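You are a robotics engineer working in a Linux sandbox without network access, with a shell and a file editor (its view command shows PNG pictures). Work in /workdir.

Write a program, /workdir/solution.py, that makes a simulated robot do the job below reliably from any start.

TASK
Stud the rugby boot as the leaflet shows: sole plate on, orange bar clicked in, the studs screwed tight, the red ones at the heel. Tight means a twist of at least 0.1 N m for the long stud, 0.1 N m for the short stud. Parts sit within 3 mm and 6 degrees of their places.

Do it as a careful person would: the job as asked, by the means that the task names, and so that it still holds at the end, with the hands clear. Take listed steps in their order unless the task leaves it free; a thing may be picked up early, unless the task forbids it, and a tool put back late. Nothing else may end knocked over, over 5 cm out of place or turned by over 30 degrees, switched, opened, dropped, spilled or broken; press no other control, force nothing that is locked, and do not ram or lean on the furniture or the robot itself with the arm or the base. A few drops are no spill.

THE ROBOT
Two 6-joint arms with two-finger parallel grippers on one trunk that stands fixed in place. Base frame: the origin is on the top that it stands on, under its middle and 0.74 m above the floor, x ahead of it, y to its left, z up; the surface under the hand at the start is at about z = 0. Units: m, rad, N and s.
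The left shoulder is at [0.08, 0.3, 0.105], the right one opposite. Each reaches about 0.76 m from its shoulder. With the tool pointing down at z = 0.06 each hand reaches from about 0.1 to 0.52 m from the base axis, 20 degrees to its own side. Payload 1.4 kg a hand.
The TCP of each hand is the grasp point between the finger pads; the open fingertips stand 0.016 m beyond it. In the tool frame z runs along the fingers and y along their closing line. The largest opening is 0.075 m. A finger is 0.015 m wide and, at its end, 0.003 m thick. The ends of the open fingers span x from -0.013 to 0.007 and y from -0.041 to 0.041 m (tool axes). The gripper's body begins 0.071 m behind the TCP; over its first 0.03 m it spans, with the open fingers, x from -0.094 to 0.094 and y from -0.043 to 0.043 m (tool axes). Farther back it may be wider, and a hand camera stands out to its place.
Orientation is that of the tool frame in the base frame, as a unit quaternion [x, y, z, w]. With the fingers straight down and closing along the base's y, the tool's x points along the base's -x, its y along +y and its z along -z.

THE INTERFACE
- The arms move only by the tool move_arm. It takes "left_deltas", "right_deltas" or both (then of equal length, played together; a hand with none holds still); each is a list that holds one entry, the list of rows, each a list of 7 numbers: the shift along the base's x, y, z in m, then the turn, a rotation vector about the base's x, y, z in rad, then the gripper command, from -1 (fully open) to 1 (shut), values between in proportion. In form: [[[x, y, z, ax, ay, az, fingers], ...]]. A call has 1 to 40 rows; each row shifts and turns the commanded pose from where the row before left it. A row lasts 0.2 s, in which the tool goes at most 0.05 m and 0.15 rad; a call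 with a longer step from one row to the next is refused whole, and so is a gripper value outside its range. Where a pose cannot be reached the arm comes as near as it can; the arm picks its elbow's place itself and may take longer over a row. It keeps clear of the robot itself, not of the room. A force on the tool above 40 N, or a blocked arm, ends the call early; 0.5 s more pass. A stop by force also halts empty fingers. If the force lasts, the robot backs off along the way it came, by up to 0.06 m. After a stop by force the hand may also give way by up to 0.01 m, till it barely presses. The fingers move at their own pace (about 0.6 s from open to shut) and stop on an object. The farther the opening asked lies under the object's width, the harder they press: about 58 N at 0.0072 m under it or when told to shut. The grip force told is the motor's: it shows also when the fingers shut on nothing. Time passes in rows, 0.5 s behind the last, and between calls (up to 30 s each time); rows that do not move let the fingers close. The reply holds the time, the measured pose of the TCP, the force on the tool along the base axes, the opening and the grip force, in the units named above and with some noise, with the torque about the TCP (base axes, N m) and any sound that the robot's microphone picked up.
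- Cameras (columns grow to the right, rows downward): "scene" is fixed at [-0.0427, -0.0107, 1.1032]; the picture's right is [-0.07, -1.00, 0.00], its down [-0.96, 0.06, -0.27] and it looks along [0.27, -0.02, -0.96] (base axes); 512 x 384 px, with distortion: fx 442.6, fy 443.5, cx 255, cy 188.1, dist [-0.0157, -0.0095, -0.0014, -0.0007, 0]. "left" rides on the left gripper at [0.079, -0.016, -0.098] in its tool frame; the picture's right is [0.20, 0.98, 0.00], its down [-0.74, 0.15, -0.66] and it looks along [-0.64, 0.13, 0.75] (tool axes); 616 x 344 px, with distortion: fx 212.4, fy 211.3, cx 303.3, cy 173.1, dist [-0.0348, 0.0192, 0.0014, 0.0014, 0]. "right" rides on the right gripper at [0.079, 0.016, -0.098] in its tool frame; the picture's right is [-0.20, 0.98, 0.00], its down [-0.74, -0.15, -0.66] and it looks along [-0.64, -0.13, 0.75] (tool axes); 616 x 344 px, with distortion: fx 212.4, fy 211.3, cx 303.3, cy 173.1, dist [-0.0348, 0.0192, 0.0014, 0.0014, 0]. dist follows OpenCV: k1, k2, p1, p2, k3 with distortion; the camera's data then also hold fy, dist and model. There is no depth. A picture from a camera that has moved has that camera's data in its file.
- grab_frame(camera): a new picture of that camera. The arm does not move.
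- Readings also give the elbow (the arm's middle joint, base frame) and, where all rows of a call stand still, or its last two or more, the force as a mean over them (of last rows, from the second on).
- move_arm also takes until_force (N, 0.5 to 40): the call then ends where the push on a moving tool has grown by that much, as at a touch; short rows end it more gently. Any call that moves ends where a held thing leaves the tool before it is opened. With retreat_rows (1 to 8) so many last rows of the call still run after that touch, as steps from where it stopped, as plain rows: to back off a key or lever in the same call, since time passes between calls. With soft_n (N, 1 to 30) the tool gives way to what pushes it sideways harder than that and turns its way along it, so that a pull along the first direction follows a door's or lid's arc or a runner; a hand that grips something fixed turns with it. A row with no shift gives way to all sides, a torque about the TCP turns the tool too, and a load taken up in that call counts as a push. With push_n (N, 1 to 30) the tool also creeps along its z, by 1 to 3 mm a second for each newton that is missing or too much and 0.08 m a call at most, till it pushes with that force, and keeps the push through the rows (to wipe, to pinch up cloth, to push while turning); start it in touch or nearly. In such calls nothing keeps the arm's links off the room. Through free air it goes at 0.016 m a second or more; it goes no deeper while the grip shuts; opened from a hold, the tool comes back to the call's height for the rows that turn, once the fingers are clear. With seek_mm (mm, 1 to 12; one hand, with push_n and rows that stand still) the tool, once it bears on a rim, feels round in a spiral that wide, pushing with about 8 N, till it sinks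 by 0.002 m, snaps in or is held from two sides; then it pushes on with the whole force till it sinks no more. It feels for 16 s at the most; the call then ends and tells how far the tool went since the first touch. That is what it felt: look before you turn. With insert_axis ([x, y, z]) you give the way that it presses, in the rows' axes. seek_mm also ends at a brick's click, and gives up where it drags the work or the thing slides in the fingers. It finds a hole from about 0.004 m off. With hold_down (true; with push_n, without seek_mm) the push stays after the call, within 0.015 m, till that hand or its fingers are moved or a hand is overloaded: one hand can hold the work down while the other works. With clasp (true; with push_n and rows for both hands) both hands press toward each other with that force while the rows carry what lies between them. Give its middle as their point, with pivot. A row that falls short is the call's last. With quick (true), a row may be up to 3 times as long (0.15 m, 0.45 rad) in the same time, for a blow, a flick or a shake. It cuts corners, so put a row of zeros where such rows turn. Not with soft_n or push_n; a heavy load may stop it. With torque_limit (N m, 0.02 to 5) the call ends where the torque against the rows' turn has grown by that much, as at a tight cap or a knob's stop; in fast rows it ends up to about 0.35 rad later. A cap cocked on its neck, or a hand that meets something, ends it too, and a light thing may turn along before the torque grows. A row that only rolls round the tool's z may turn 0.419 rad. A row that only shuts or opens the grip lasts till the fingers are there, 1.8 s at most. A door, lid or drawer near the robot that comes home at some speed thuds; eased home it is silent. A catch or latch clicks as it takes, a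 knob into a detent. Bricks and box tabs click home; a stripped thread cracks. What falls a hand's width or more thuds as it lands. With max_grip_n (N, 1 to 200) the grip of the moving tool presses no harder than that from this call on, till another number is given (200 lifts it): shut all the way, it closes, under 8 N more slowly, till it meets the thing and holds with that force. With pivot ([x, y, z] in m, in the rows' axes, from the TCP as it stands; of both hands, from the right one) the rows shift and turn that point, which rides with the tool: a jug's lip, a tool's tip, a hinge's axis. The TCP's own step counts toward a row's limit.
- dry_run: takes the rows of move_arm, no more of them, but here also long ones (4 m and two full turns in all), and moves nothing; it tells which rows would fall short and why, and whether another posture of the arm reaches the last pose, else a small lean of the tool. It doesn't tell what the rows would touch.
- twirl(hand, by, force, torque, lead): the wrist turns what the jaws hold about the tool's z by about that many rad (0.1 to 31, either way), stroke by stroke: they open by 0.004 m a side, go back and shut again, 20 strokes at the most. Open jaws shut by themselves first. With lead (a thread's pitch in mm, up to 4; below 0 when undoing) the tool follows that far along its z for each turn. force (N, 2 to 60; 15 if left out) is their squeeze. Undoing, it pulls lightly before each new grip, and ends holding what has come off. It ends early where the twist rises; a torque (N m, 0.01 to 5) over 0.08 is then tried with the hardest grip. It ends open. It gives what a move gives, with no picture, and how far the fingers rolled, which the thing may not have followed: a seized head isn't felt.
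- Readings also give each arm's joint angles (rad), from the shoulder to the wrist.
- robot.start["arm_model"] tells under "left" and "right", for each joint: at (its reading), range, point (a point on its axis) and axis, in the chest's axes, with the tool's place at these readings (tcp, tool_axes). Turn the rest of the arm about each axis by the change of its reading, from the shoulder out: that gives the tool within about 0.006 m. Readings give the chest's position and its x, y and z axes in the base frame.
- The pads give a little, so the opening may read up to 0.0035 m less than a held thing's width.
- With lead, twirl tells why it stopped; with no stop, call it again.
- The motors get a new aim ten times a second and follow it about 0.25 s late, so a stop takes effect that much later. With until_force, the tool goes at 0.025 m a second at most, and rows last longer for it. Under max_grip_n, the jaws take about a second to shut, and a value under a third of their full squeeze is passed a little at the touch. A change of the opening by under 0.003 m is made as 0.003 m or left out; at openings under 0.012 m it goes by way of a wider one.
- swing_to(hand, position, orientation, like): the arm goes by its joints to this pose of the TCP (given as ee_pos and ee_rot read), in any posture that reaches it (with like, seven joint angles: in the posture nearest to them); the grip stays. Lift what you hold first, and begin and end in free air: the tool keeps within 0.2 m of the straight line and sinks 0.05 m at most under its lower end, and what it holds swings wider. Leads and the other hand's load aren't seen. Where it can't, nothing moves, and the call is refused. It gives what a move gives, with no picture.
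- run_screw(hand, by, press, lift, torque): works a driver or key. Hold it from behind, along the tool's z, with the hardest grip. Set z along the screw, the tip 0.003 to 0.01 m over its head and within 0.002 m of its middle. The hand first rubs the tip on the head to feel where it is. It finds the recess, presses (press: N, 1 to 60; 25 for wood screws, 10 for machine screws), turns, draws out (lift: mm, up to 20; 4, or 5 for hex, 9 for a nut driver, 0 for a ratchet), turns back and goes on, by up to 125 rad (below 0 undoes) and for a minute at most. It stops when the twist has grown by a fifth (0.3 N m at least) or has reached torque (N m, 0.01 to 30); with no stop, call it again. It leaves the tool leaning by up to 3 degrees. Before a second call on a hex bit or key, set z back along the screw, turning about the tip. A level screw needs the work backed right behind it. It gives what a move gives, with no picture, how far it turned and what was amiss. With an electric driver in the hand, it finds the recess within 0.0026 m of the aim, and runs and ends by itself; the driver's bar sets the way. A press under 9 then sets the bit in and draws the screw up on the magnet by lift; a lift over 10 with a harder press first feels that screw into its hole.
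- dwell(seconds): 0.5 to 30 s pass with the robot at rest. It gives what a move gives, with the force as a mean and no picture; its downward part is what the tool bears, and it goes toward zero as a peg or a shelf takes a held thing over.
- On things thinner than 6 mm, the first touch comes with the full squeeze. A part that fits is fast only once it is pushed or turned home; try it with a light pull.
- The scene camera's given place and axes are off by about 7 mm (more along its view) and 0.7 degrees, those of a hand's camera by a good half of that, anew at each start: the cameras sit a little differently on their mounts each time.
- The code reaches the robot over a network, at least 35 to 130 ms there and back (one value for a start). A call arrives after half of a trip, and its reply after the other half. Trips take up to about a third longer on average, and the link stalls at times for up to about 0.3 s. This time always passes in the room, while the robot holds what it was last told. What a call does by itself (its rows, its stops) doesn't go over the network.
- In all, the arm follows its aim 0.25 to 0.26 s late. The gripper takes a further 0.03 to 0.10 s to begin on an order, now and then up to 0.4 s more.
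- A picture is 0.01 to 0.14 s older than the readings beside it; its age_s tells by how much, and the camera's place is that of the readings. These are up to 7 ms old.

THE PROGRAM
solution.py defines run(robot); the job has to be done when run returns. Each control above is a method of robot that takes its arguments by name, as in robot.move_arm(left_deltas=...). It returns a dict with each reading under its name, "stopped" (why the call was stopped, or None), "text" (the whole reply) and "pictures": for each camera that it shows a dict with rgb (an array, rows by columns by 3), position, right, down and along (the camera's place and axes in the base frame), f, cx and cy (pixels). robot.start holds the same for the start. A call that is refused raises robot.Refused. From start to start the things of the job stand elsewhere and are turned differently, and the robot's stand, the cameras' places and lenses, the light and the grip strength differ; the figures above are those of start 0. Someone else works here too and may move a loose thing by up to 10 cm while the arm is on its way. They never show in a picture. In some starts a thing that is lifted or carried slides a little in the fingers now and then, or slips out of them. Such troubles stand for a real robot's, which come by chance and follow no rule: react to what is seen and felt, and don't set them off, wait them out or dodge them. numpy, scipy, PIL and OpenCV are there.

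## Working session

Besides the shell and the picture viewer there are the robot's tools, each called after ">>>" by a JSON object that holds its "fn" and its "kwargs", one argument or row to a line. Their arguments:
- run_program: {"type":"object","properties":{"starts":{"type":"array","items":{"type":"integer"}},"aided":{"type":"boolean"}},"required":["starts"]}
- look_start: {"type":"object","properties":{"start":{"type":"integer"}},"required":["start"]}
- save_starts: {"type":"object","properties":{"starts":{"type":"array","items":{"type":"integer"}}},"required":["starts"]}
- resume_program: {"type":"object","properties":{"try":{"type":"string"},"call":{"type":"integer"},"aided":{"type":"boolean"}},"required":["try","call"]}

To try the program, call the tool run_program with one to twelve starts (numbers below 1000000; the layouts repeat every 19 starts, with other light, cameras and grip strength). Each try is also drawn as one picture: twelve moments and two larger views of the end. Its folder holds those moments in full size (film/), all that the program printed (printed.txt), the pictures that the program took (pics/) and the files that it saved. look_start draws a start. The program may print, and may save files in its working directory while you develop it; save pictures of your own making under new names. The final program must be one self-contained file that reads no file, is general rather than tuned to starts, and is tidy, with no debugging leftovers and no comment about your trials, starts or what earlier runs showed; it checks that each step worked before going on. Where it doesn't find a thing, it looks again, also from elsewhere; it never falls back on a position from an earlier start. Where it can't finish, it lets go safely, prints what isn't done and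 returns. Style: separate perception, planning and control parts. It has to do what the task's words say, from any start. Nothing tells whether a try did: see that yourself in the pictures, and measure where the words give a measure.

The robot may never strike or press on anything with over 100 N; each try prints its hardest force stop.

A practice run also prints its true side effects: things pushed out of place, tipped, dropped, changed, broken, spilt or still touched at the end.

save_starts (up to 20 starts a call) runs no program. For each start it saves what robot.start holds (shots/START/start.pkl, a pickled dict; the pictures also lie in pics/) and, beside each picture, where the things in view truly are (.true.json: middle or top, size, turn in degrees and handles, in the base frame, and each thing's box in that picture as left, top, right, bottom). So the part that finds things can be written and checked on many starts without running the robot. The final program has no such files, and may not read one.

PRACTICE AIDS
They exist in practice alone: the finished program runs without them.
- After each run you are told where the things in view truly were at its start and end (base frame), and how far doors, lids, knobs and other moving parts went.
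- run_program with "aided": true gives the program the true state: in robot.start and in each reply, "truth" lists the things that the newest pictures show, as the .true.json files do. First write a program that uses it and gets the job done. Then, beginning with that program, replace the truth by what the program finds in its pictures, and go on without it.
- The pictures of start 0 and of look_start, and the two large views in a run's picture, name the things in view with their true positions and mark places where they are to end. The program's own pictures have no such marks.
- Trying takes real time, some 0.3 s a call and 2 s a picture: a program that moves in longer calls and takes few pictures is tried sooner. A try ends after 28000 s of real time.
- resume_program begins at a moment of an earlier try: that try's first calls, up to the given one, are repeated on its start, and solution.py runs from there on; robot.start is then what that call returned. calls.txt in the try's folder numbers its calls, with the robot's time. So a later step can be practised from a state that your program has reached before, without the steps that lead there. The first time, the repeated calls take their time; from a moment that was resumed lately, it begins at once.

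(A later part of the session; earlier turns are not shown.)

```bash
cd /workdir && wc -l dev/p*.py dev/dbg.py && cat dev/p0_geom.py dev/p1_plan.py
```

```text
  168 dev/p0_geom.py
  168 dev/p1_plan.py
   62 dev/p2_calib.py
  282 dev/p3_vision.py
   83 dev/p4_parts.py
  128 dev/p4b_spots.py
   75 dev/p5_map.py
  114 dev/p6_arm.py
  112 dev/p7_scene.py
   55 dev/p8_job.py
   28 dev/dbg.py
 1275 total
import copy
from dataclasses import dataclass

import cv2
import numpy as np
from scipy.spatial import ConvexHull
from scipy.spatial.transform import Rotation

# ======================================================================================
# Geometry
# ======================================================================================

X, Y, Z = np.eye(3)
HANDS = ("left", "right")


def rot(vector):
    return Rotation.from_rotvec(vector).as_matrix()


def rotvec(matrix):
    return Rotation.from_matrix(matrix).as_rotvec()


def pose(position=(0, 0, 0), rotation=np.eye(3)):
    T = np.eye(4)
    T[:3, :3], T[:3, 3] = rotation, position
    return T


def twist(vector):
    """The pose made of a shift (first three numbers) and a rotation vector (last three)."""
    return pose(vector[:3], rot(vector[3:6]))


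def untwist(T):
    return np.concatenate([T[..., :3, 3], rotvec(T[..., :3, :3])], axis=-1)


def flat_pose(x, y, yaw, z=0.0):
    return pose((x, y, z), rot(yaw * Z))


def inv(T):
    return np.linalg.inv(T)


def apply(T, points):
    return np.asarray(points, float) @ T[:3, :3].T + T[:3, 3]


def shifted(T, shift):
    return pose(T[:3, 3] + shift, T[:3, :3])


def turned(T, vector, centre):
    R = rot(vector)
    return pose(centre + R @ (T[:3, 3] - centre), R @ T[:3, :3])


def heading(vector):
    return float(np.arctan2(vector[1], vector[0]))


def direction(angle):
    return np.array([np.cos(angle), np.sin(angle), 0.0])


def wrap(angle, period=2 * np.pi):
    return (angle + period / 2) % period - period / 2


def norm(vector):
    return np.linalg.norm(vector, axis=-1)


def tool_axes(yaw, lean=0.0):
    """Tool pointing down with its camera facing `yaw`; a positive lean lowers the camera."""
    return rot(yaw * Z) @ rot(-lean * Y) @ np.diag([-1.0, 1.0, -1.0])


def spin(axis, angles):
    """Rotation matrices about one base axis (0, 1 or 2) for an array of angles."""
    i, j = (axis + 1) % 3, (axis + 2) % 3
    R = np.zeros(np.shape(angles) + (3, 3))
    R[..., axis, axis] = 1
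    R[..., i, i] = R[..., j, j] = np.cos(angles)
    R[..., j, i] = np.sin(angles)
    R[..., i, j] = -np.sin(angles)
    return R


class Chain:
    """One arm as its motors see it. Joint vectors are yaw, three pitches, wrist swing, roll."""

    JOINTS = [0, 1, 3, 4, 5, 6]
    TOOL_DOWN = np.diag([-1.0, 1.0, -1.0])

    def __init__(self, model, chest):
        at = np.array(model["at"])[self.JOINTS]
        point = np.array(model["point"])[self.JOINTS] + chest
        axis = np.array(model["axis"])[self.JOINTS]
        side = np.sign(axis[0, 2])
        self.sign = np.array([side, 1, 1, 1, -side, -side])
        self.zero = np.array([0, 0, 0, 0, np.pi / 2, 0])
        ends = (np.array(model["range"])[self.JOINTS].T - self.zero) * self.sign
        self.low, self.high = ends.min(0), ends.max(0)
        self.base = np.array([point[0, 0], point[0, 1], point[1, 2]])
        wrist = point[4] + axis[4] * np.dot(point[5] - point[4], axis[4])
        self.shoulder = norm(point[1, :2] - point[0, :2])
        self.upper, self.fore, self.neck = norm(np.diff([*point[1:4], wrist], axis=0))
        self.crank = np.arccos((point[3, 2] - point[2, 2]) / self.fore) - at[1] - at[2]
        self.tcp = np.array(model["tool_axes"]) @ (np.array(model["tcp"]) + chest - wrist) * [1, 0, 1]

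    def frames(self, q):
        """Joint points (shoulder, elbow, neck, wrist), the neck's axes and the tool's pose."""
        q = np.asarray(q, float)
        yaw = spin(2, q[..., 0])
        out, pitch = yaw[..., 0], np.cumsum(q[..., 1:4], axis=-1) + [0, self.crank, 0]
        points = [self.base + self.shoulder * out]
        for k, length in enumerate((self.upper, self.fore, self.neck)):
            angle = pitch[..., k, None]
            points.append(points[-1] + length * (np.sin(angle) * out + np.cos(angle) * Z))
        neck = yaw @ spin(1, pitch[..., 2] - np.pi)
        T = np.zeros(q.shape[:-1] + (4, 4))
        T[..., :3, :3] = neck @ spin(0, q[..., 4]) @ spin(2, q[..., 5]) @ self.TOOL_DOWN
        T[..., :3, 3] = points[-1] + T[..., :3, :3] @ self.tcp
        T[..., 3, 3] = 1
        return np.stack(points, axis=-2), neck, T

    def forward(self, q):
        return self.frames(q)[2]

    def inverse(self, T):
        """Elbow-up joints for tool poses; NaN where the arm is too short."""
        T = np.asarray(T, float)
        wrist = T[..., :3, 3] - T[..., :3, :3] @ self.tcp - self.base
        yaw = np.arctan2(wrist[..., 1], wrist[..., 0])
        R = spin(2, -yaw) @ T[..., :3, :3] @ self.TOOL_DOWN
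        swing = -np.arcsin(np.clip(R[..., 1, 2], -1, 1))
        pitch = np.arctan2(R[..., 0, 2], R[..., 2, 2]) + np.pi
        roll = np.arctan2(R[..., 1, 0], R[..., 1, 1])
        r = np.hypot(wrist[..., 0], wrist[..., 1]) - self.shoulder - self.neck * np.sin(pitch)
        h = wrist[..., 2] - self.neck * np.cos(pitch)
        with np.errstate(invalid="ignore"):
            bend = np.arccos((r * r + h * h - self.upper ** 2 - self.fore ** 2) / (2 * self.upper * self.fore))
        lift = np.arctan2(r, h) - np.arctan2(self.fore * np.sin(bend), self.upper + self.fore * np.cos(bend))
        elbow = bend - self.crank
        return np.stack([yaw, lift, elbow, pitch - lift - elbow, swing, roll], axis=-1)

    def slack(self, q):
        """How far (rad) joint vectors stay from the joints' ends and from the stretched elbow."""
        q = np.asarray(q, float)
        room = np.minimum(np.minimum(q - self.low, self.high - q).min(-1), q[..., 2] + self.crank - 0.15)
        return np.nan_to_num(room, nan=-1.0)

    def axes(self, q):
        """Each joint's axis and a point on it, with the tool's pose."""
        points, neck, T = self.frames(q)
        across = neck[..., 1]
        axis = np.stack([np.broadcast_to(Z, across.shape), across, across, across, neck[..., 0], -T[..., :3, 2]], -2)
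        foot = np.broadcast_to(self.base, across.shape)[..., None, :]
        return axis, np.concatenate([foot, points, points[..., 3:, :]], axis=-2), T

    def jacobian(self, q):
        axis, point, T = self.axes(q)
        return np.vstack([np.cross(axis, T[:3, 3] - point).T, axis.T])

# ======================================================================================
# Planning: room model and paths
# ======================================================================================

FULL_OPENING = 0.075
PINCH = np.array([-0.001, 0, 0.009])      # where the fingertips hold a small thing
# Balls (x, y, z, radius) in the tool frame; a finger's y counts from its pad.
FINGER_BALLS = np.array([
    (0.001, 0.002, 0.013, 0.003), (-0.004, 0.002, 0.013, 0.003), (0.002, 0.002, 0.003, 0.004),
    (-0.012, 0.002, 0.005, 0.004), (-0.021, 0.003, -0.004, 0.005), (0.001, 0.004, -0.010, 0.006),
    (-0.031, 0.004, -0.016, 0.006), (-0.001, 0.007, -0.025, 0.008), (-0.044, 0.006, -0.029, 0.008),
    (-0.003, 0.010, -0.045, 0.012), (-0.064, 0.009, -0.046, 0.010), (-0.092, 0.011, -0.062, 0.012),
    (-0.020, 0.008, -0.032, 0.011), (-0.035, 0.011, -0.052, 0.014)])
BODY_BALLS = np.array(
    [(x, y, -0.073, 0.016) for x in (-0.088, -0.06, -0.03, -0.004) for y in (-0.034, 0, 0.034)]
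    + [(-0.044, 0, z, 0.035) for z in (-0.105, -0.14, -0.175)] + [(-0.09, 0, -0.098, 0.02)])


class Box:
    def __init__(self, T, low, high):
        low, high = np.array(low, float), np.array(high, float)
        self.T, self.half = T @ pose((low + high) / 2), (high - low) / 2

    def distance(self, points):
        d = np.abs((points - self.T[:3, 3]) @ self.T[:3, :3]) - self.half
        return norm(np.maximum(d, 0)) + np.minimum(d.max(-1), 0)


class Balls:
    def __init__(self, centres, radii):
        self.centres, self.radii = np.reshape(centres, (-1, 3)), np.asarray(radii, float)

    def distance(self, points):
        flat = points.reshape(-1, 3)
        square = (flat ** 2).sum(1)[:, None] - 2 * flat @ self.centres.T + (self.centres ** 2).sum(1)
        return (np.sqrt(np.maximum(square, 0)) - self.radii).min(1).reshape(points.shape[:-1])


class Shape:
    """The arm as a set of balls, with its fingers at some opening and with what it carries."""

    def __init__(self, chain, lens, opening, load=()):
        self.chain = chain
        finger = FINGER_BALLS + (0, opening / 2, 0, 0)
        camera = [(lens[0] + 0.008, 1.1 * lens[1], lens[2] - 0.012, 0.018),
                  (0.05, 0.7 * lens[1], -0.117, 0.012), (0.02, 0.4 * lens[1], -0.12, 0.012)]
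        self.tool = np.vstack([finger, finger * (1, -1, 1, 1), camera, BODY_BALLS, np.reshape(load, (-1, 4))])
        self.radii = np.r_[self.tool[:, 3], [0.04] * 3, [0.04] * 6, [0.045] * 5]
        self.hand = len(self.tool) + 3

    def balls(self, q):
        points, neck, T = self.chain.frames(q)
        shoulder, elbow, knuckle, wrist = (points[:, k, None] for k in range(4))
        tool = self.tool[:, :3] @ T[:, :3, :3].transpose(0, 2, 1) + T[:, None, :3, 3]
        motor = wrist + np.array([0.035, 0.07])[:, None] * neck[:, None, :, 0]
        up = np.cross(knuckle - elbow, neck[:, None, :, 1]) / self.chain.fore
        share = np.linspace(0, 1, 6)[:, None]
        fore = elbow + share * (knuckle - elbow) + 0.055 * np.minimum(4 * share, 1 - share) * up
        upper = shoulder + share[1:] * (elbow - shoulder)
        return np.concatenate([tool, motor, knuckle, fore, upper], axis=1)

    def clearance(self, q, obstacles, table=True, skip=0):
        """Least gap for each joint vector; the first `skip` balls of each finger are left out."""
        q = np.atleast_2d(q)
        balls = self.balls(q)
        gap = balls[..., 2].copy() if table else np.ones(balls.shape[:2])
        for obstacle in obstacles:
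            gap = np.minimum(gap, obstacle.distance(balls))
        gap -= self.radii
        gap[:, :skip] = gap[:, len(FINGER_BALLS):len(FINGER_BALLS) + skip] = 1.0
        hand, foot = balls[:, :self.hand], self.chain.base * (1, 1, 0)
        elbow = self.chain.frames(q)[0][:, 1, None]
        for a, b in ((foot, self.chain.base), (self.chain.base, elbow)):
            share = np.clip(((hand - a) * (b - a)).sum(-1) / ((b - a) ** 2).sum(-1), 0, 1)
            own = norm(hand - a - share[..., None] * (b - a)) - 0.055 - self.radii[:self.hand]
            gap[:, :self.hand] = np.minimum(gap[:, :self.hand], own)
        return gap.min(1)


JOINT_WEIGHT = np.array([0.4, 0.4, 0.35, 0.25, 0.17, 0.1])      # tool travel (m) for one rad


def joint_line(a, b, step=0.012):
    count = max(1, int(np.ceil(norm((b - a) * JOINT_WEIGHT) / step)))
    return a + (b - a) * np.arange(1, count + 1)[:, None] / count


def find_path(shape, start, goal, obstacles, margin=0.02):
    """Corner points of a free joint path (RRT-Connect, then shortened), or None."""
    chain, rng = shape.chain, np.random.default_rng(0)
    ends = np.array([start, goal])
    room = shape.clearance(ends, obstacles) - 0.002

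    def free(a, b):
        line = joint_line(a, b)
        needed = (room + 0.25 * norm((line[:, None] - ends) * JOINT_WEIGHT)).min(1)
        ok = shape.clearance(line, obstacles) >= np.minimum(needed, margin)
        return len(line) if ok.all() else int(np.argmin(ok)), line

    def joined(a, b):
        count, line = free(a, b)
        return count == len(line)

    def grow(tree, target):
        near = int(np.argmin(norm((np.array([q for q, _ in tree]) - target) * JOINT_WEIGHT)))
        count, line = free(tree[near][0], target)
        if count:
            tree.append((line[count - 1] if count == len(line) else line[(count - 1) * 2 // 3], near))
        return count > 0, count == len(line)

    def branch(tree):
        nodes, k = [], len(tree) - 1
        while k is not None:
            nodes.append(tree[k][0])
            k = tree[k][1]
        return nodes

    if joined(start, goal):
        return [goal]
    trees = [[(start, None)], [(goal, None)]]
    for attempt in range(1200):
        spread = np.array([0.2, 0.4, 0.4, 0.4, 0.3, 0.3]) * min(0.5 + attempt / 100, 2)
        sample = start + rng.random() * (goal - start) + rng.normal(size=6) * spread - [0, 0.15, 0.15, 0, 0, 0]
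        sample = np.clip(sample, np.maximum(chain.low + 0.04, [-9, -0.9, 0.45, -9, -1.2, -9]),
                         np.minimum(chain.high - 0.04, [9, 9, 9, 9, 1.2, 9]))
        first, second = trees[attempt % 2], trees[1 - attempt % 2]
        if grow(first, sample)[0] and grow(second, first[-1][0])[1]:
            path = branch(trees[0])[::-1] + branch(trees[1])[1:]
            break
    else:
        return None
    for _ in range(40):
        if len(path) < 3:
            break
        i, j = np.sort(rng.choice(len(path) - 1, 2, replace=False))
        a, b = (path[k] + rng.random() * (path[k + 1] - path[k]) for k in (i, j))
        if joined(a, b):
            path = path[:i + 1] + [a, b] + path[j + 1:]
    corners, k = [], 0
    while k < len(path) - 1:
        k = next((j for j in range(len(path) - 1, k + 1, -1) if joined(path[k], path[j])), k + 1)
        corners.append(path[k])
    return corners



def paced(chain, corners, step):
    """Points along a joint path, a row apart; they come closer at its ends and corners."""
    path = []
    for a, b in zip(corners, corners[1:]):
        T = chain.forward(a + (b - a) * np.linspace(0, 1, 9)[:, None])
        moves = untwist(inv(T[:-1]) @ T[1:])
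        rows = 8 * max(norm(moves[:, :3]).max(), norm(moves[:, 3:]).max() * min(0.27, step / 0.1)) / step
        pace = np.r_[0.5, np.ones(max(int(np.ceil(rows - 1.25)), 0)), 0.5, 0.25]
        path += list(a + (b - a) * (np.cumsum(pace) / pace.sum())[:, None])


def at(point, rotation, spot=PINCH):
    """The tool's pose with this rotation that brings `spot` (tool frame) to a point."""
    return pose(np.asarray(point) - rotation @ spot, rotation)


def between(A, B, step, spot=PINCH):
    """Tool poses from A to B that take `spot` along a straight line."""
    a, b, turn = apply(A, spot), apply(B, spot), rotvec(B[:3, :3] @ A[:3, :3].T)
    count = int(max(1, np.ceil(norm(b - a) / step), np.ceil(norm(turn) / min(6 * step, 0.13))))
    return np.array([at(a + (b - a) * s, rot(turn * s) @ A[:3, :3], spot) for s in np.arange(1, count + 1) / count])
```

```bash
cd /workdir && cat dev/p2_calib.py dev/p3_vision.py
```

```text
class Calibration:
    """Where an arm's tool and camera truly are, given its motors' readings.

    The rows of `values` are the joints' offsets, their sag for each N m, their backlash, the twist of
    the camera on its mount and the twist of the arm's foot.
    """

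    SPREAD = 0.001 * np.array([[7, 5, 5, 30, 25, 50], [0.01, 0.3, 0.4, 3, 5, 0.3], [0.7] * 6,
                               [3, 2.5, 4.5, 4.5, 4.5, 7], [7, 3, 2, 3.5, 4.5, 3]])
    USUAL = 0.001 * np.array([[0, 5, 3, 0, 0, 0], [0, 0.55, 0.7, 6, 23, 0], [-3.3, -0.8, 0, -0.5, -0.3, -0.7],
                              [0] * 6, [4.5, 0, -1.5, 0, -16, 0]])
    MASSES = np.array([1.4, 1.0, 0.45, 0.4, 0.6])

    def __init__(self, chain, mount):
        self.chain, self.mount, self.values = chain, mount, self.USUAL.copy()

    def weight(self, q):
        """The torque that the arm's own weight puts on each joint."""
        axis, point, T = self.chain.axes(q)
        hand = T[..., :3, 3] + T[..., :3, :3] @ (-0.044, 0, -0.09)
        centres = np.stack([point[..., 1:3, :].mean(-2), point[..., 2:4, :].mean(-2),
                            point[..., 4, :] + 0.04 * axis[..., 4, :], point[..., 4, :], hand], axis=-2)
        borne = np.triu(np.ones((6, 6)))[:, 1:] * self.MASSES
        lever = borne @ centres - borne.sum(1)[:, None] * point
        return (np.cross(lever, -9.81 * Z) * axis).sum(-1)

    def bend(self, q, lag, values):
        return values[0] + values[1] * self.weight(q) + values[2] * lag

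    def tool(self, q, lag, values=None):
        values = self.values if values is None else values
        return twist(values[4]) @ self.chain.forward(q + self.bend(q, lag, values))

    def lens(self, values=None):
        """The camera's pose in the tool frame."""
        return self.mount @ twist((self.values if values is None else values)[3])

    def camera(self, q, lag, values=None):
        return self.tool(q, lag, values) @ self.lens(values)

    def motors(self, T, lag=0.0):
        """The readings at which the tool truly has these poses."""
        true = self.chain.inverse(inv(twist(self.values[4])) @ T)
        return true - self.bend(true - self.bend(true, lag, self.values), lag, self.values)


class FixedCamera:
    """Where the scene camera truly is; `values` is its twist from the place that is told."""

    SPREAD = np.array([[0.005, 0.005, 0.012, 0.01, 0.01, 0.01]])
    USUAL = np.zeros((1, 6))

    def __init__(self, picture):
        axes = np.array([picture["right"], picture["down"], picture["along"]]).T
        self.told, self.values = pose(picture["position"], rot(rotvec(axes))), self.USUAL.copy()

    def lens(self, values=None):
        return self.told @ twist((self.values if values is None else values)[0])

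    def camera(self, q, lag, values=None):
        return self.lens(values)

# ======================================================================================
# Perception: pictures, edge models and their fit
# ======================================================================================

MM = 0.001
# Corners (mm) of one finger, with y from its pad, and of the gripper's body.
FINGER_HULL = MM * np.array([(5, 0, 16.8), (-7.3, 0, 11.8), (7, 2.5, 15.5), (10, 20, -50), (11, 0, -60),
                             (11, 21, -70), (-52, 0, -46), (-52, 0, -70)])
BODY_HULL = MM * np.array([(x, y, z) for x, z in ((12, -63), (-40, -60), (12, -95)) for y in (-58, 58)])


WORK_AREA = ((-0.1, 0.9), (-0.7, 0.7))


class View:
    """A hand camera's picture and the arm's state. Poses named M are those of things in the camera's frame."""

    def __init__(self, picture, calibration=None, q=None, lag=None, opening=None):
        self.calibration, self.q, self.lag, self.opening = calibration, q, lag, opening
        self.rgb = cv2.GaussianBlur(np.asarray(picture["rgb"], np.float32), (0, 0), 0.6)
        self.focal = np.array([picture["f"], picture.get("fy", picture["f"])])
        self.centre = np.array([picture["cx"], picture["cy"]])
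        self.dist = np.array(picture.get("dist", [0] * 5), float)
        self.open = np.zeros(self.rgb.shape[:2], np.float32)
        self.open[2:-2, 2:-2] = 1

    def project(self, points):
        depth = np.maximum(points[..., 2], 1e-3)
        x, y = np.clip(points[..., 0] / depth, -3, 3), np.clip(points[..., 1] / depth, -3, 3)
        k1, k2, p1, p2, k3 = self.dist
        r2 = np.minimum(x * x + y * y, 3.5)
        gain = 1 + r2 * (k1 + r2 * (k2 + r2 * k3))
        bent = np.stack([x * gain + 2 * p1 * x * y + p2 * (r2 + 2 * x * x),
                         y * gain + 2 * p2 * x * y + p1 * (r2 + 2 * y * y)], axis=-1)
        return np.where(points[..., 2:] > 0.005, bent * self.focal + self.centre, -999.0)

    @property
    def camera(self):
        return self.calibration.camera(self.q, self.lag)

    def pixels(self, points):
        """Where points of the base frame lie in the picture."""
        return self.project(apply(inv(self.camera), points))

    def rays(self, pixels):
        K = np.array([[self.focal[0], 0, self.centre[0]], [0, self.focal[1], self.centre[1]], [0, 0, 1]])
        flat = cv2.undistortPoints(np.reshape(pixels, (-1, 1, 2)).astype(float), K, self.dist)[:, 0]
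        return np.c_[flat, np.ones(len(flat))]

    def sample(self, image, pixels):
        grid = np.asarray(pixels, np.float32).reshape(len(pixels), -1, 2)
        values = cv2.remap(image, grid, None, cv2.INTER_LINEAR)
        return values.reshape(pixels.shape[:-1] + image.shape[2:])

    def sees(self, pixels):
        return self.sample(self.open, pixels) > 0.99

    def silhouette(self, corners, grow=0):
        """The picture's pixels that a convex body with these corners (camera frame) covers."""
        mask = np.zeros(self.open.shape, np.uint8)
        corners = corners[corners[:, 2] > 0.01]
        if len(corners) >= 3:
            share = np.linspace(0, 1, 5)[:, None, None, None]
            points = (share * corners[:, None] + (1 - share) * corners).reshape(-1, 3)
            cv2.fillConvexPoly(mask, cv2.convexHull(np.round(self.project(points)).astype(np.int32)), 1)
        return cv2.dilate(mask, np.ones((2 * grow + 1,) * 2, np.uint8)) > 0

    def without(self, bodies, grow=1):
        """The same view with what these convex bodies hide marked as unseen."""
        view = copy.copy(self)
        view.open = self.open.copy()
        for corners in bodies:
            view.open[self.silhouette(corners, grow)] = 0
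        return view

    def hide_balls(self, centres, radii):
        rows, columns = self.open.shape
        coarse = np.stack(np.meshgrid(np.arange(1.5, columns, 4), np.arange(1.5, rows, 4)), axis=-1)
        rays, centres = self.rays(coarse), apply(inv(self.camera), centres)
        along = rays @ centres.T / norm(rays)[:, None]
        free = ((along < 0) | (norm(centres) ** 2 - along ** 2 > np.square(radii))).all(1).reshape(coarse.shape[:2])
        self.open *= cv2.resize(free.astype(np.float32), (columns, rows), interpolation=cv2.INTER_NEAREST)

    def past_hand(self, grow=2):
        finger = FINGER_HULL + (0, self.opening / 2, 0)
        to_lens = inv(self.calibration.lens())
        return self.without([apply(to_lens, body) for body in (finger, finger * (1, -1, 1), BODY_HULL)], grow)


class Edges:
    """Points on edges, the edges' directions, and the colour by which the left side outshines the right."""

    def __init__(self, points, along, colour):
        self.points, self.along, self.colour = points, along, np.broadcast_to(colour, points.shape)

    def __add__(self, other):
        return Edges(*(np.vstack(pair) for pair in zip(self.parts(), other.parts())))

    def __getitem__(self, which):
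        return Edges(*(part[which] for part in self.parts()))

    def parts(self):
        return self.points, self.along, self.colour

    def moved(self, T):
        return Edges(apply(T, self.points), self.along @ T[:3, :3].T, self.colour)

    def seen_from(self, eye):
        return self


def line_edges(corners, spacing, colour=(0, 0, 0), closed=False):
    corners = np.array(corners, float)
    if corners.shape[1] == 2:
        corners = np.c_[corners, np.zeros(len(corners))]
    points, along = [], []
    for a, b in list(zip(corners, np.roll(corners, -1, axis=0)))[:None if closed else -1]:
        count = max(1, round(norm(b - a) / spacing))
        points += [a + (b - a) * (k + 0.5) / count for k in range(count)]
        along += [(b - a) / norm(b - a)] * count
    return Edges(np.array(points), np.array(along), colour)


def hole_edges(centres, radius, colour, count=10):
    out = np.array([direction(angle) for angle in np.arange(count) * 2 * np.pi / count])
    points = np.array(centres)[:, None] + radius * out
    return Edges(points.reshape(-1, 3), np.tile(np.cross(out, Z), (len(centres), 1)), colour)


class Slab:
    """A flat thing: its outline, which shows at its lower side where its wall is in sight, and its marks."""

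    def __init__(self, outline, thickness, marks):
        self.outline, self.thickness, self.marks = outline, thickness, marks

    def seen_from(self, eye):
        points, along, colour = self.outline.parts()
        walled = (np.cross(along, Z) * (eye - points)).sum(1) > 0
        outline = Edges(points - self.thickness * walled[:, None] * Z, along, colour)
        return outline if self.marks is None else outline + self.marks


class Solid:
    """A small thing made of convex pieces. Creases show wherever they face the eye, soft edges only in outline."""

    def __init__(self, pieces, spacing):
        self.corners, self.planes, edges, faces = np.vstack(pieces), [], [], []
        for corners in pieces:
            hull = ConvexHull(corners)
            self.planes.append(np.unique(hull.equations.round(6), axis=0))
            for face, neighbours in enumerate(hull.neighbors):
                for k, other in enumerate(neighbours):
                    sides = hull.equations[[face, other]]
                    if other > face and sides[0, :3] @ sides[1, :3] < 0.9999:
                        edges.append(line_edges(corners[np.delete(hull.simplices[face], k)], spacing))
                        faces += [sides] * len(edges[-1].points)
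        self.edges, self.faces = sum(edges[1:], edges[0]), np.array(faces)
        self.crease = (self.faces[:, 0, :3] * self.faces[:, 1, :3]).sum(1) < 0.7

    def seen_from(self, eye):
        sight = eye - self.edges.points
        facing = np.einsum("nfk,nk->nf", self.faces[..., :3], sight / norm(sight)[:, None])
        outline = facing.prod(1) < 0
        shown = np.flatnonzero(np.where(self.crease, facing.max(1) > 0.1, outline))
        for planes in self.planes:
            height = self.edges.points[shown] @ planes[:, :3].T + planes[:, 3] + 0.0001
            rise = sight[shown] @ planes[:, :3].T + 1e-12
            enter, leave = np.where(rise < 0, -height / rise, 0).max(1), np.where(rise > 0, -height / rise, 1).min(1)
            shown = shown[enter > leave]
        return self.edges[shown]


class Placed:
    """A model that is given another frame."""

    def __init__(self, model, T):
        self.model, self.T = model, T

    def seen_from(self, eye):
        return self.model.seen_from(apply(inv(self.T), eye)).moved(self.T)


def edge_pixels(view, edges, M):
    """Where edges lie in the picture, and the unit vectors across them toward their right side."""
    points = apply(M, edges.points)
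    pixels = view.project(points)
    step = view.project(points + 1e-4 * edges.along @ M[:3, :3].T) - pixels
    return pixels, step[:, ::-1] * (-1, 1) / (norm(step)[:, None] + 1e-12)


def match_edges(view, edges, M, reach, faint=2.0):
    """For each edge point in sight, the shift (px) across the edge to the likeliest step in the picture."""
    pixels, across = edge_pixels(view, edges, M)
    offsets = np.arange(-reach - 1, reach + 1.01, 0.5)
    ladder = pixels[:, None] + offsets[:, None] * across[:, None]
    profile, seen = view.sample(view.rgb, ladder), view.sees(ladder)
    slope = profile[:, :-2] - profile[:, 2:]
    strength = norm(slope) * (np.einsum("nmc,nc->nm", slope, edges.colour) >= 0)
    before, peak, after = strength[:, :-2], strength[:, 1:-1], strength[:, 2:]
    offsets = offsets[2:-2]
    merit = np.sqrt(peak) * np.exp(-0.5 * (offsets / (0.8 * reach)) ** 2)
    merit *= (peak >= before) & (peak > after) & (peak > faint) & seen[:, :-4] & seen[:, 4:]
    best = np.arange(len(pixels)), merit.argmax(1)
    bend = np.minimum(before[best] - 2 * peak[best] + after[best], -1e-6)
    shift = offsets[best[1]] + 0.25 * (before[best] - after[best]) / bend
    return pixels, across, shift, np.where(merit[best] > 0, peak[best], 0), seen[:, len(offsets) // 2 + 2]


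@dataclass
class Fit:
    """A thing's pose in a camera's frame, the covariance of its twist, and how much of it matched."""
    M: np.ndarray
    cover: np.ndarray
    matched: int
    share: float


def track(view, model, M, spread, reaches=(6, 3, 2, 1.5), noise=0.5):
    """Fit a model's edges to the picture, from a pose M whose twist is known within `spread`."""
    start, prior = M, np.diag(1 / np.square(spread))
    for reach in reaches:
        edges = model.seen_from(inv(M)[:3, 3])
        pixels, across, shift, strength, seen = match_edges(view, edges, M, reach)
        aim = pixels + shift[:, None] * across
        for _ in range(3):
            points = apply(M, edges.points)
            depth = np.maximum(points[:, 2:], 0.005)
            gain = across * view.focal / depth
            gain = np.c_[gain, -(gain * points[:, :2]).sum(1, keepdims=True) / depth] @ M[:3, :3]
            J = np.c_[gain, np.cross(edges.points, gain)]
            miss = ((aim - view.project(points)) * across).sum(1)
            weight = strength / (strength + 4) / (1 + (miss / (0.4 * reach)) ** 2) ** 2 / noise ** 2
            cover = np.linalg.inv(J.T @ (weight[:, None] * J) + prior)
            M = M @ twist(cover @ (J.T @ (weight * miss) - prior @ untwist(inv(start) @ M)))
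    matched = int(((strength > 0) & (abs(miss) < 0.7)).sum())
    return Fit(M, cover, matched, matched / max(seen.sum(), 1))


def scan(view, model, poses, shifts):
    """How well the picture's gradients agree with a model's edges, for each pose M and each shift in pixels."""
    gx, gy = (cv2.Sobel(view.rgb, cv2.CV_32F, *order, scale=1 / 8) for order in ((1, 0), (0, 1)))
    xx, xy, yy = (gx * gx).sum(2), (gx * gy).sum(2), (gy * gy).sum(2)
    steep = np.sqrt(xx + yy + 1e-6)
    grain = np.dstack([xx - yy, 2 * xy]) * (view.open / steep / (steep + 0.06 * view.rgb.mean()))[..., None]
    scores = []
    for M in poses:
        pixels, across = edge_pixels(view, model.seen_from(inv(M)[:3, 3]), M)
        wanted = np.c_[across[:, 0] ** 2 - across[:, 1] ** 2, 2 * across.prod(1)]
        scores.append((view.sample(grain, shifts[:, None] + pixels) * wanted).sum((1, 2)) / len(pixels))
    return np.array(scores)


def search(views, kind, count):
    """The likeliest poses of a thing that stands on the table, from the contrast across its outline."""
    edges, cell = kind.model.outline, kind.cell
    edges = edges[np.linspace(0, len(edges.points) - 1, 44).astype(int)]
    left = 0.9 * cell * np.cross(Z, edges.along)
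    pairs = apply(kind.rest, np.stack([edges.points + left, edges.points - left], axis=1))
    heights, level = np.unique(pairs[..., 2].round(2 if np.ptp(pairs[..., 2]) > 0.01 else 3), return_inverse=True)
    rim = int(norm(pairs[..., :2]).max() / cell) + 2
    xs, ys = (np.arange(low - rim * cell, high + rim * cell, cell) for low, high in WORK_AREA)
    yaws = np.arange(0, 2 * np.pi, np.radians(5))
    score = np.zeros((len(yaws), len(xs) - 2 * rim, len(ys) - 2 * rim), np.float32)
    for view in views:
        shade = np.log(np.maximum(view.rgb @ edges.colour[0].astype(np.float32), 0) + 10) / 0.3
        shade[view.open == 0] = np.nan
        maps = []
        for height in heights:
            pixels = view.pixels(np.stack(np.meshgrid(xs, ys, [height], indexing="ij"), axis=-1)[:, :, 0])
            maps.append(np.where(view.sees(pixels), view.sample(shade, pixels), np.float32(np.nan)))
        for sheet, yaw in zip(score, yaws):
            corners = rim + np.round((pairs @ rot(yaw * Z).T)[..., :2] / cell).astype(int)
            for levels, pair in zip(level.reshape(-1, 2), corners):
                bright, dark = (maps[k][i:i + len(sheet), j:j + sheet.shape[1]] for k, (i, j) in zip(levels, pair))
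                sheet += cv2.patchNaNs(np.clip(bright - dark, -1, 1), 0)
    found = []
    for _ in range(count):
        k, i, j = np.unravel_index(score.argmax(), score.shape)
        found.append(flat_pose(xs[i + rim], ys[j + rim], yaws[k]) @ kind.rest)
        score[abs(wrap(yaws - yaws[k])) < 0.5, max(i - 5, 0):i + 6, max(j - 5, 0):j + 6] = -np.inf
    return found
```

```bash
cd /workdir && cat dev/p4_parts.py dev/p4b_spots.py
```

```text
# ======================================================================================
# Perception: what the things look like
# ======================================================================================

WHITE, WARM = (0, 0, 1), (1, 0, -1)
# Plate and boot share a frame: x toward the toe, z = 0 at the top of the seated plate and of the inserts.
PLATE_OUTLINE = MM * np.array([
    (-143.7, 5.3), (-143.8, -5.4), (-137, -20.4), (-129.6, -26.7), (-120, -31.5), (-102.4, -34.4),
    (-86.7, -33.9), (-74.8, -31.4), (-46.1, -23), (-35, -22.8), (-21.4, -27.2), (7.6, -42.5), (26.2, -49),
    (39.8, -51.7), (65.4, -52.9), (77.1, -52.4), (92.6, -49.1), (110.6, -44), (125.1, -36.8), (134.5, -27.5),
    (140.2, -15.7), (140.2, -4.2), (133.9, 8.5), (125.4, 17.7), (116.1, 24.7), (101.5, 32.5), (79.8, 40.9),
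    (66.3, 43.7), (42.2, 46.2), (29.3, 45.3), (15.6, 41.9), (6.5, 38.3), (-20.6, 23.9), (-34.2, 20.4),
    (-46.7, 21.6), (-72.6, 30.8), (-85, 33.8), (-97.8, 34.8), (-112.3, 33.2), (-121, 31.1), (-129.4, 26.9),
    (-136.8, 20.7)])
INSOLE_OUTLINE = MM * np.array([
    (-126.9, 0), (-123, -8.5), (-115.2, -13.2), (-96.1, -16.4), (-38.8, -17.8), (-9.6, -22.7), (20.6, -29.4),
    (43.2, -33.3), (72.2, -34.1), (93.4, -30), (110.8, -23.9), (119.5, -17.5), (123.6, -10.2), (120.3, -3.6),
    (114.6, 2.8), (105.3, 9.7), (76.6, 22.4), (59.9, 25.6), (35.6, 27.9), (13.2, 24.1), (-8.2, 19), (-27.2, 16.4),
    (-45.8, 15.9), (-64, 16.6), (-92.5, 17), (-114.8, 13.6), (-123, 8.8)])
INSOLE_DEPTH = 0.0045
HOLES = MM * np.array([(-106.9, 21.5, 0), (-106.9, -21.5, 0), (35.3, 27.4, 0), (35.3, -32.6, 0),
                       (94.8, 18.2, 0), (94.8, -31.8, 0)])
SLOT, SLOT_HALF = MM * np.array([-38.7, -1.1, 0]), MM * np.array([30.4, 7.3])
PLATE_THICKNESS = 0.005
HOLDER_HALF = MM * np.array([79.7, 54.7])
HOLDER_TOP = 0.015
HOLDER_HOLES = MM * np.array([(x, y, 0) for x in (-52, 0, 52) for y in (-27, 27)])
LEAFLET_SIZE = (0.42, 0.297)
LEAFLET_LEAN = np.radians(27)


def rectangle(low, high):
    return np.array([low, (high[0], low[1]), high, (low[0], high[1])], float)


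@dataclass
class Kind:
    """A kind of flat thing: its edges, its pose over its place on the table and how surely it has that pose,
    the grid on which it is searched, and how many edge points make a sighting."""
    model: Slab
    rest: np.ndarray
    spread: tuple
    cell: float
    enough: int
    rough: float = 1

    def stands(self, T):
        place = T @ inv(self.rest)
        return abs(place[2, 3]) < 0.04 and place[2, 2] > 0.98


KINDS = {
    "boot": Kind(Slab(line_edges(INSOLE_OUTLINE, 0.006, WARM, True).moved(pose(-INSOLE_DEPTH * Z)), 0,
                      hole_edges(HOLES, 0.0026, WARM, 8)),
                 pose((0, 0, 0.143)), (1, 1, 0.002, 0.002, 0.002, 3), 0.006, 45),
    "leaflet": Kind(Slab(line_edges(rectangle((-LEAFLET_SIZE[0] / 2, 0), (LEAFLET_SIZE[0] / 2, LEAFLET_SIZE[1])),
                                    0.015, WHITE, True), 0, None),
                    pose((0, 0, 0), rot((np.pi / 2 - LEAFLET_LEAN) * X)), (1, 1, 1, 0.03, 3, 3), 0.015, 35, 20),
    "plate": Kind(Slab(line_edges(PLATE_OUTLINE, 0.007, WHITE, True), PLATE_THICKNESS,
                       hole_edges(HOLES, 0.0059, WHITE)
                       + line_edges(rectangle(SLOT[:2] - SLOT_HALF, SLOT[:2] + SLOT_HALF)[::-1], 0.006, WHITE, True)),
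                  pose((0, 0, 0.017)), (1, 1, 0.0005, 0.004, 0.003, 3), 0.006, 55),
    "holder": Kind(Slab(line_edges(rectangle(-HOLDER_HALF, HOLDER_HALF), 0.008, WARM, True), 0,
                        hole_edges(HOLDER_HOLES, 0.003, WARM, 6)),
                   pose((0, 0, HOLDER_TOP)), (1, 1, 0.0005, 0.002, 0.002, 3), 0.007, 40, 2),
}
# Boxes round the things, in their own frames.
BULK = {
    "boot": [((-0.146, -0.046, -0.143), (-0.02, 0.04, 0)), ((-0.02, -0.055, -0.143), (0.11, 0.048, 0)),
             ((0.11, -0.046, -0.05), (0.142, 0.03, 0)), ((-0.139, -0.048, -0.143), (0.139, 0.048, -0.128))],
    "leaflet": [((-0.212, 0, -0.004), (0.212, 0.3, 0.002)), ((-0.212, 0, -0.1), (0.212, 0.25, 0))],
    "plate": [((-0.144, -0.053, -0.017), (0.14, 0.047, 0))],
    "holder": [((*-HOLDER_HALF, -HOLDER_TOP), (*HOLDER_HALF, 0))],
}
FINGER_LINES = MM * np.array([[(2.6, 0, 15.8), (-7.3, 0, 11.8), (-40.2, 0, -31.4)],
                              [(9.2, 16.7, -41.5), (8.1, 6.6, -14.3), (7.05, 2.4, 14.0)]])


def finger_edges(opening):
    lines = FINGER_LINES + (0, opening / 2, 0)
    edges = [line_edges(line, 0.003, (1, 0, -0.7)) for line in (*lines[:, ::-1], *(lines * (1, -1, 1)))]
    return sum(edges[1:], edges[0])

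# A stud's frame has its origin on the seat, z toward the tip of the cone and x through a corner of the hex.
HEX_FLATS, HEX_HEIGHT, SHANK = 0.017, 0.008, 0.007
STUD_LENGTH = {"long": 0.0208, "short": 0.0169}
BAR_CORNERS = MM * np.array([(s * x, y, z) for s in (-1, 1) for y in (-7, 7) for x, z in ((30, 0), (30, 7), (18, 14))])


def ring(radius, z, count):
    return np.array([radius * direction(angle) + z * Z for angle in np.arange(count) * 2 * np.pi / count])


def stud_solid(length):
    corner = HEX_FLATS / np.sqrt(3)
    pieces = [(corner, 0, corner, HEX_HEIGHT, 6), (0.0075, HEX_HEIGHT, 0.0061, length, 20), (0.0023, 0, 0.0023, -SHANK, 10)]
    return Solid([np.vstack([ring(r0, z0, n), ring(r1, z1, n)]) for r0, z0, r1, z1, n in pieces], 0.0015)


@dataclass
class Piece:
    """A kind of small part: its shape, its middle and size, and the ways it can lie (tilt about y, roll about z)."""
    model: Solid
    middle: np.ndarray
    radius: float
    attitudes: tuple

    def lying(self, tilt, roll):
        """Its pose when it lies so with its middle over the origin."""
        R = rot(np.radians(tilt) * Y) @ rot(np.radians(roll) * Z)
        return pose((*-(R @ self.middle)[:2], -(self.model.corners @ R[2]).min()), R)


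PIECES = {
    "long": Piece(stud_solid(STUD_LENGTH["long"]), 0.009 * Z, 0.014, ((100, 30), (106, 0), (180, 0), (49, 30))),
    "short": Piece(stud_solid(STUD_LENGTH["short"]), 0.007 * Z, 0.013,
                   ((90, 30), (105, 30), (112, 0), (180, 0), (49, 30))),
    "bar": Piece(Solid([BAR_CORNERS], 0.003), 0.007 * Z, 0.031, ((0, 0), (90, 90), (180, 0))),
}


@dataclass
class Part:
    """A small part that has been seen closely, and the height of what it rests on."""
    kind: str
    T: np.ndarray
    ground: float
    score: float = 0.0

    @property
    def middle(self):
        return apply(self.T, PIECES[self.kind].middle)

    @property
    def tilt(self):
        return np.arccos(np.clip(self.T[2, 2], -1, 1))


def locate(view, kind, point, ground, rests, yaws, reach):
    """The part near a point, in the likeliest of these rest poses and turns."""
    piece, to_camera, eye = PIECES[kind], inv(view.camera), view.camera[:3, 3]
    pixel = norm(point - eye) / view.focal[0]
    steps = np.arange(-np.ceil(reach / pixel), reach / pixel + 1, max(1, reach / pixel // 10))
    shifts = np.stack(np.meshgrid(steps, steps), axis=-1).reshape(-1, 2)
    found = []
    for rest, handicap in rests:
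        model = Placed(piece.model, rest)
        scores = scan(view, model, [to_camera @ flat_pose(*point[:2], yaw, ground) for yaw in yaws], shifts)
        k, j = np.unravel_index(scores.argmax(), scores.shape)
        middle = np.r_[point[:2], ground + apply(rest, piece.middle)[2]]
        ray = view.camera[:3, :3] @ view.rays(view.pixels(middle) + shifts[j])[0]
        place = flat_pose(*(eye + ray * (middle[2] - eye[2]) / ray[2])[:2], yaws[k], ground)
        fit = track(view, model, to_camera @ place, (0.002, 0.002, 0.0003, 0.01, 0.01, 0.08), (2, 1.5, 1.5))
        score = max(scores.max(), scan(view, model, [fit.M], np.zeros((1, 2))).max())
        found.append(Part(kind, view.camera @ fit.M @ rest, ground, score - handicap))
    return max(found, key=lambda part: part.score)


def ramp(value, low, high):
    return np.clip((value - low) / (high - low), 0, 1)


def tints(rgb, seen):
    """How red, how grey and how orange each cell of a plan view is against the table round it."""
    r, g, b = np.moveaxis(np.log(rgb + 6), -1, 0)
    shades = np.dstack([r - g, g - b, g / 2])
    shades -= np.median(shades[seen], axis=0)
    coded = np.clip(128 + 150 * shades * seen[..., None], 0, 255).astype(np.uint8)
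    ruddy, yellow, bright = np.moveaxis(shades - (cv2.medianBlur(coded, 25) - 128.0) / 150, -1, 0)
    strong, orange = ramp(ruddy, 0.25, 0.5), ramp(yellow - 0.15 * ruddy, 0, 0.12)
    return np.dstack([strong * (1 - orange), ramp(-ruddy - yellow, 0.04, 0.25) * ramp(bright, -0.2, 0), strong * orange])


class TablePlan:
    """A plan of the table that tells where the colours of the small parts were seen, and how well."""

    CELL = 0.0025

    def __init__(self):
        xs, ys = (np.arange(low, high, self.CELL) for low, high in WORK_AREA)
        self.points = np.stack(np.meshgrid(xs, ys, [0.0], indexing="ij"), axis=-1)[:, :, 0]
        self.colours, self.sight = np.zeros(self.points.shape), np.zeros(self.points.shape[:2])

    def add(self, views, ground):
        """Take in pictures of one moment; they outweigh older ones."""
        self.points[..., 2] = ground(self.points) + 0.012
        colours, sight = 0 * self.colours, 0 * self.sight
        for view in views:
            pixels, way = view.pixels(self.points), view.camera[:3, 3] - self.points
            sharpness = np.minimum((view.focal[0] * self.CELL * way[..., 2] / norm(way) ** 2) ** 2, 4)
            seen = view.sees(pixels) & (sharpness > 0.2)
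            if seen.sum() > 500:
                colours += (seen * sharpness)[..., None] * tints(view.sample(view.rgb, pixels), seen)
                sight += seen * sharpness
        older = np.where(sight > 0, np.minimum(self.sight, 0.5), self.sight)
        self.sight = older + sight
        self.colours = (older[..., None] * self.colours + colours) / np.maximum(self.sight, 0.01)[..., None]

    def erase(self, point, radius):
        self.colours[norm(self.points[..., :2] - point[:2]) < radius] = 0

    def spots(self, kind, least=0.15):
        """Points where a part of this kind seems to be, and how clearly, the clearest first."""
        size, sure = 4 if kind == "bar" else 2, self.sight / (self.sight + 0.3)
        colour = self.colours[..., list(PIECES).index(kind)] * sure
        rivals = colour + self.colours[..., 2] * (kind == "long") + 0.25 * (kind == "short") * (sure < 0.3)
        near = cv2.GaussianBlur(colour, (0, 0), size)
        clear = near - 2 * cv2.GaussianBlur(rivals, (0, 0), 4 * size)
        peaks = np.argwhere((near == cv2.dilate(near, np.ones((4 * size + 1,) * 2))) & (clear > least))
        return sorted(((self.points[i, j].copy(), clear[i, j]) for i, j in peaks), key=lambda spot: -spot[1])
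```

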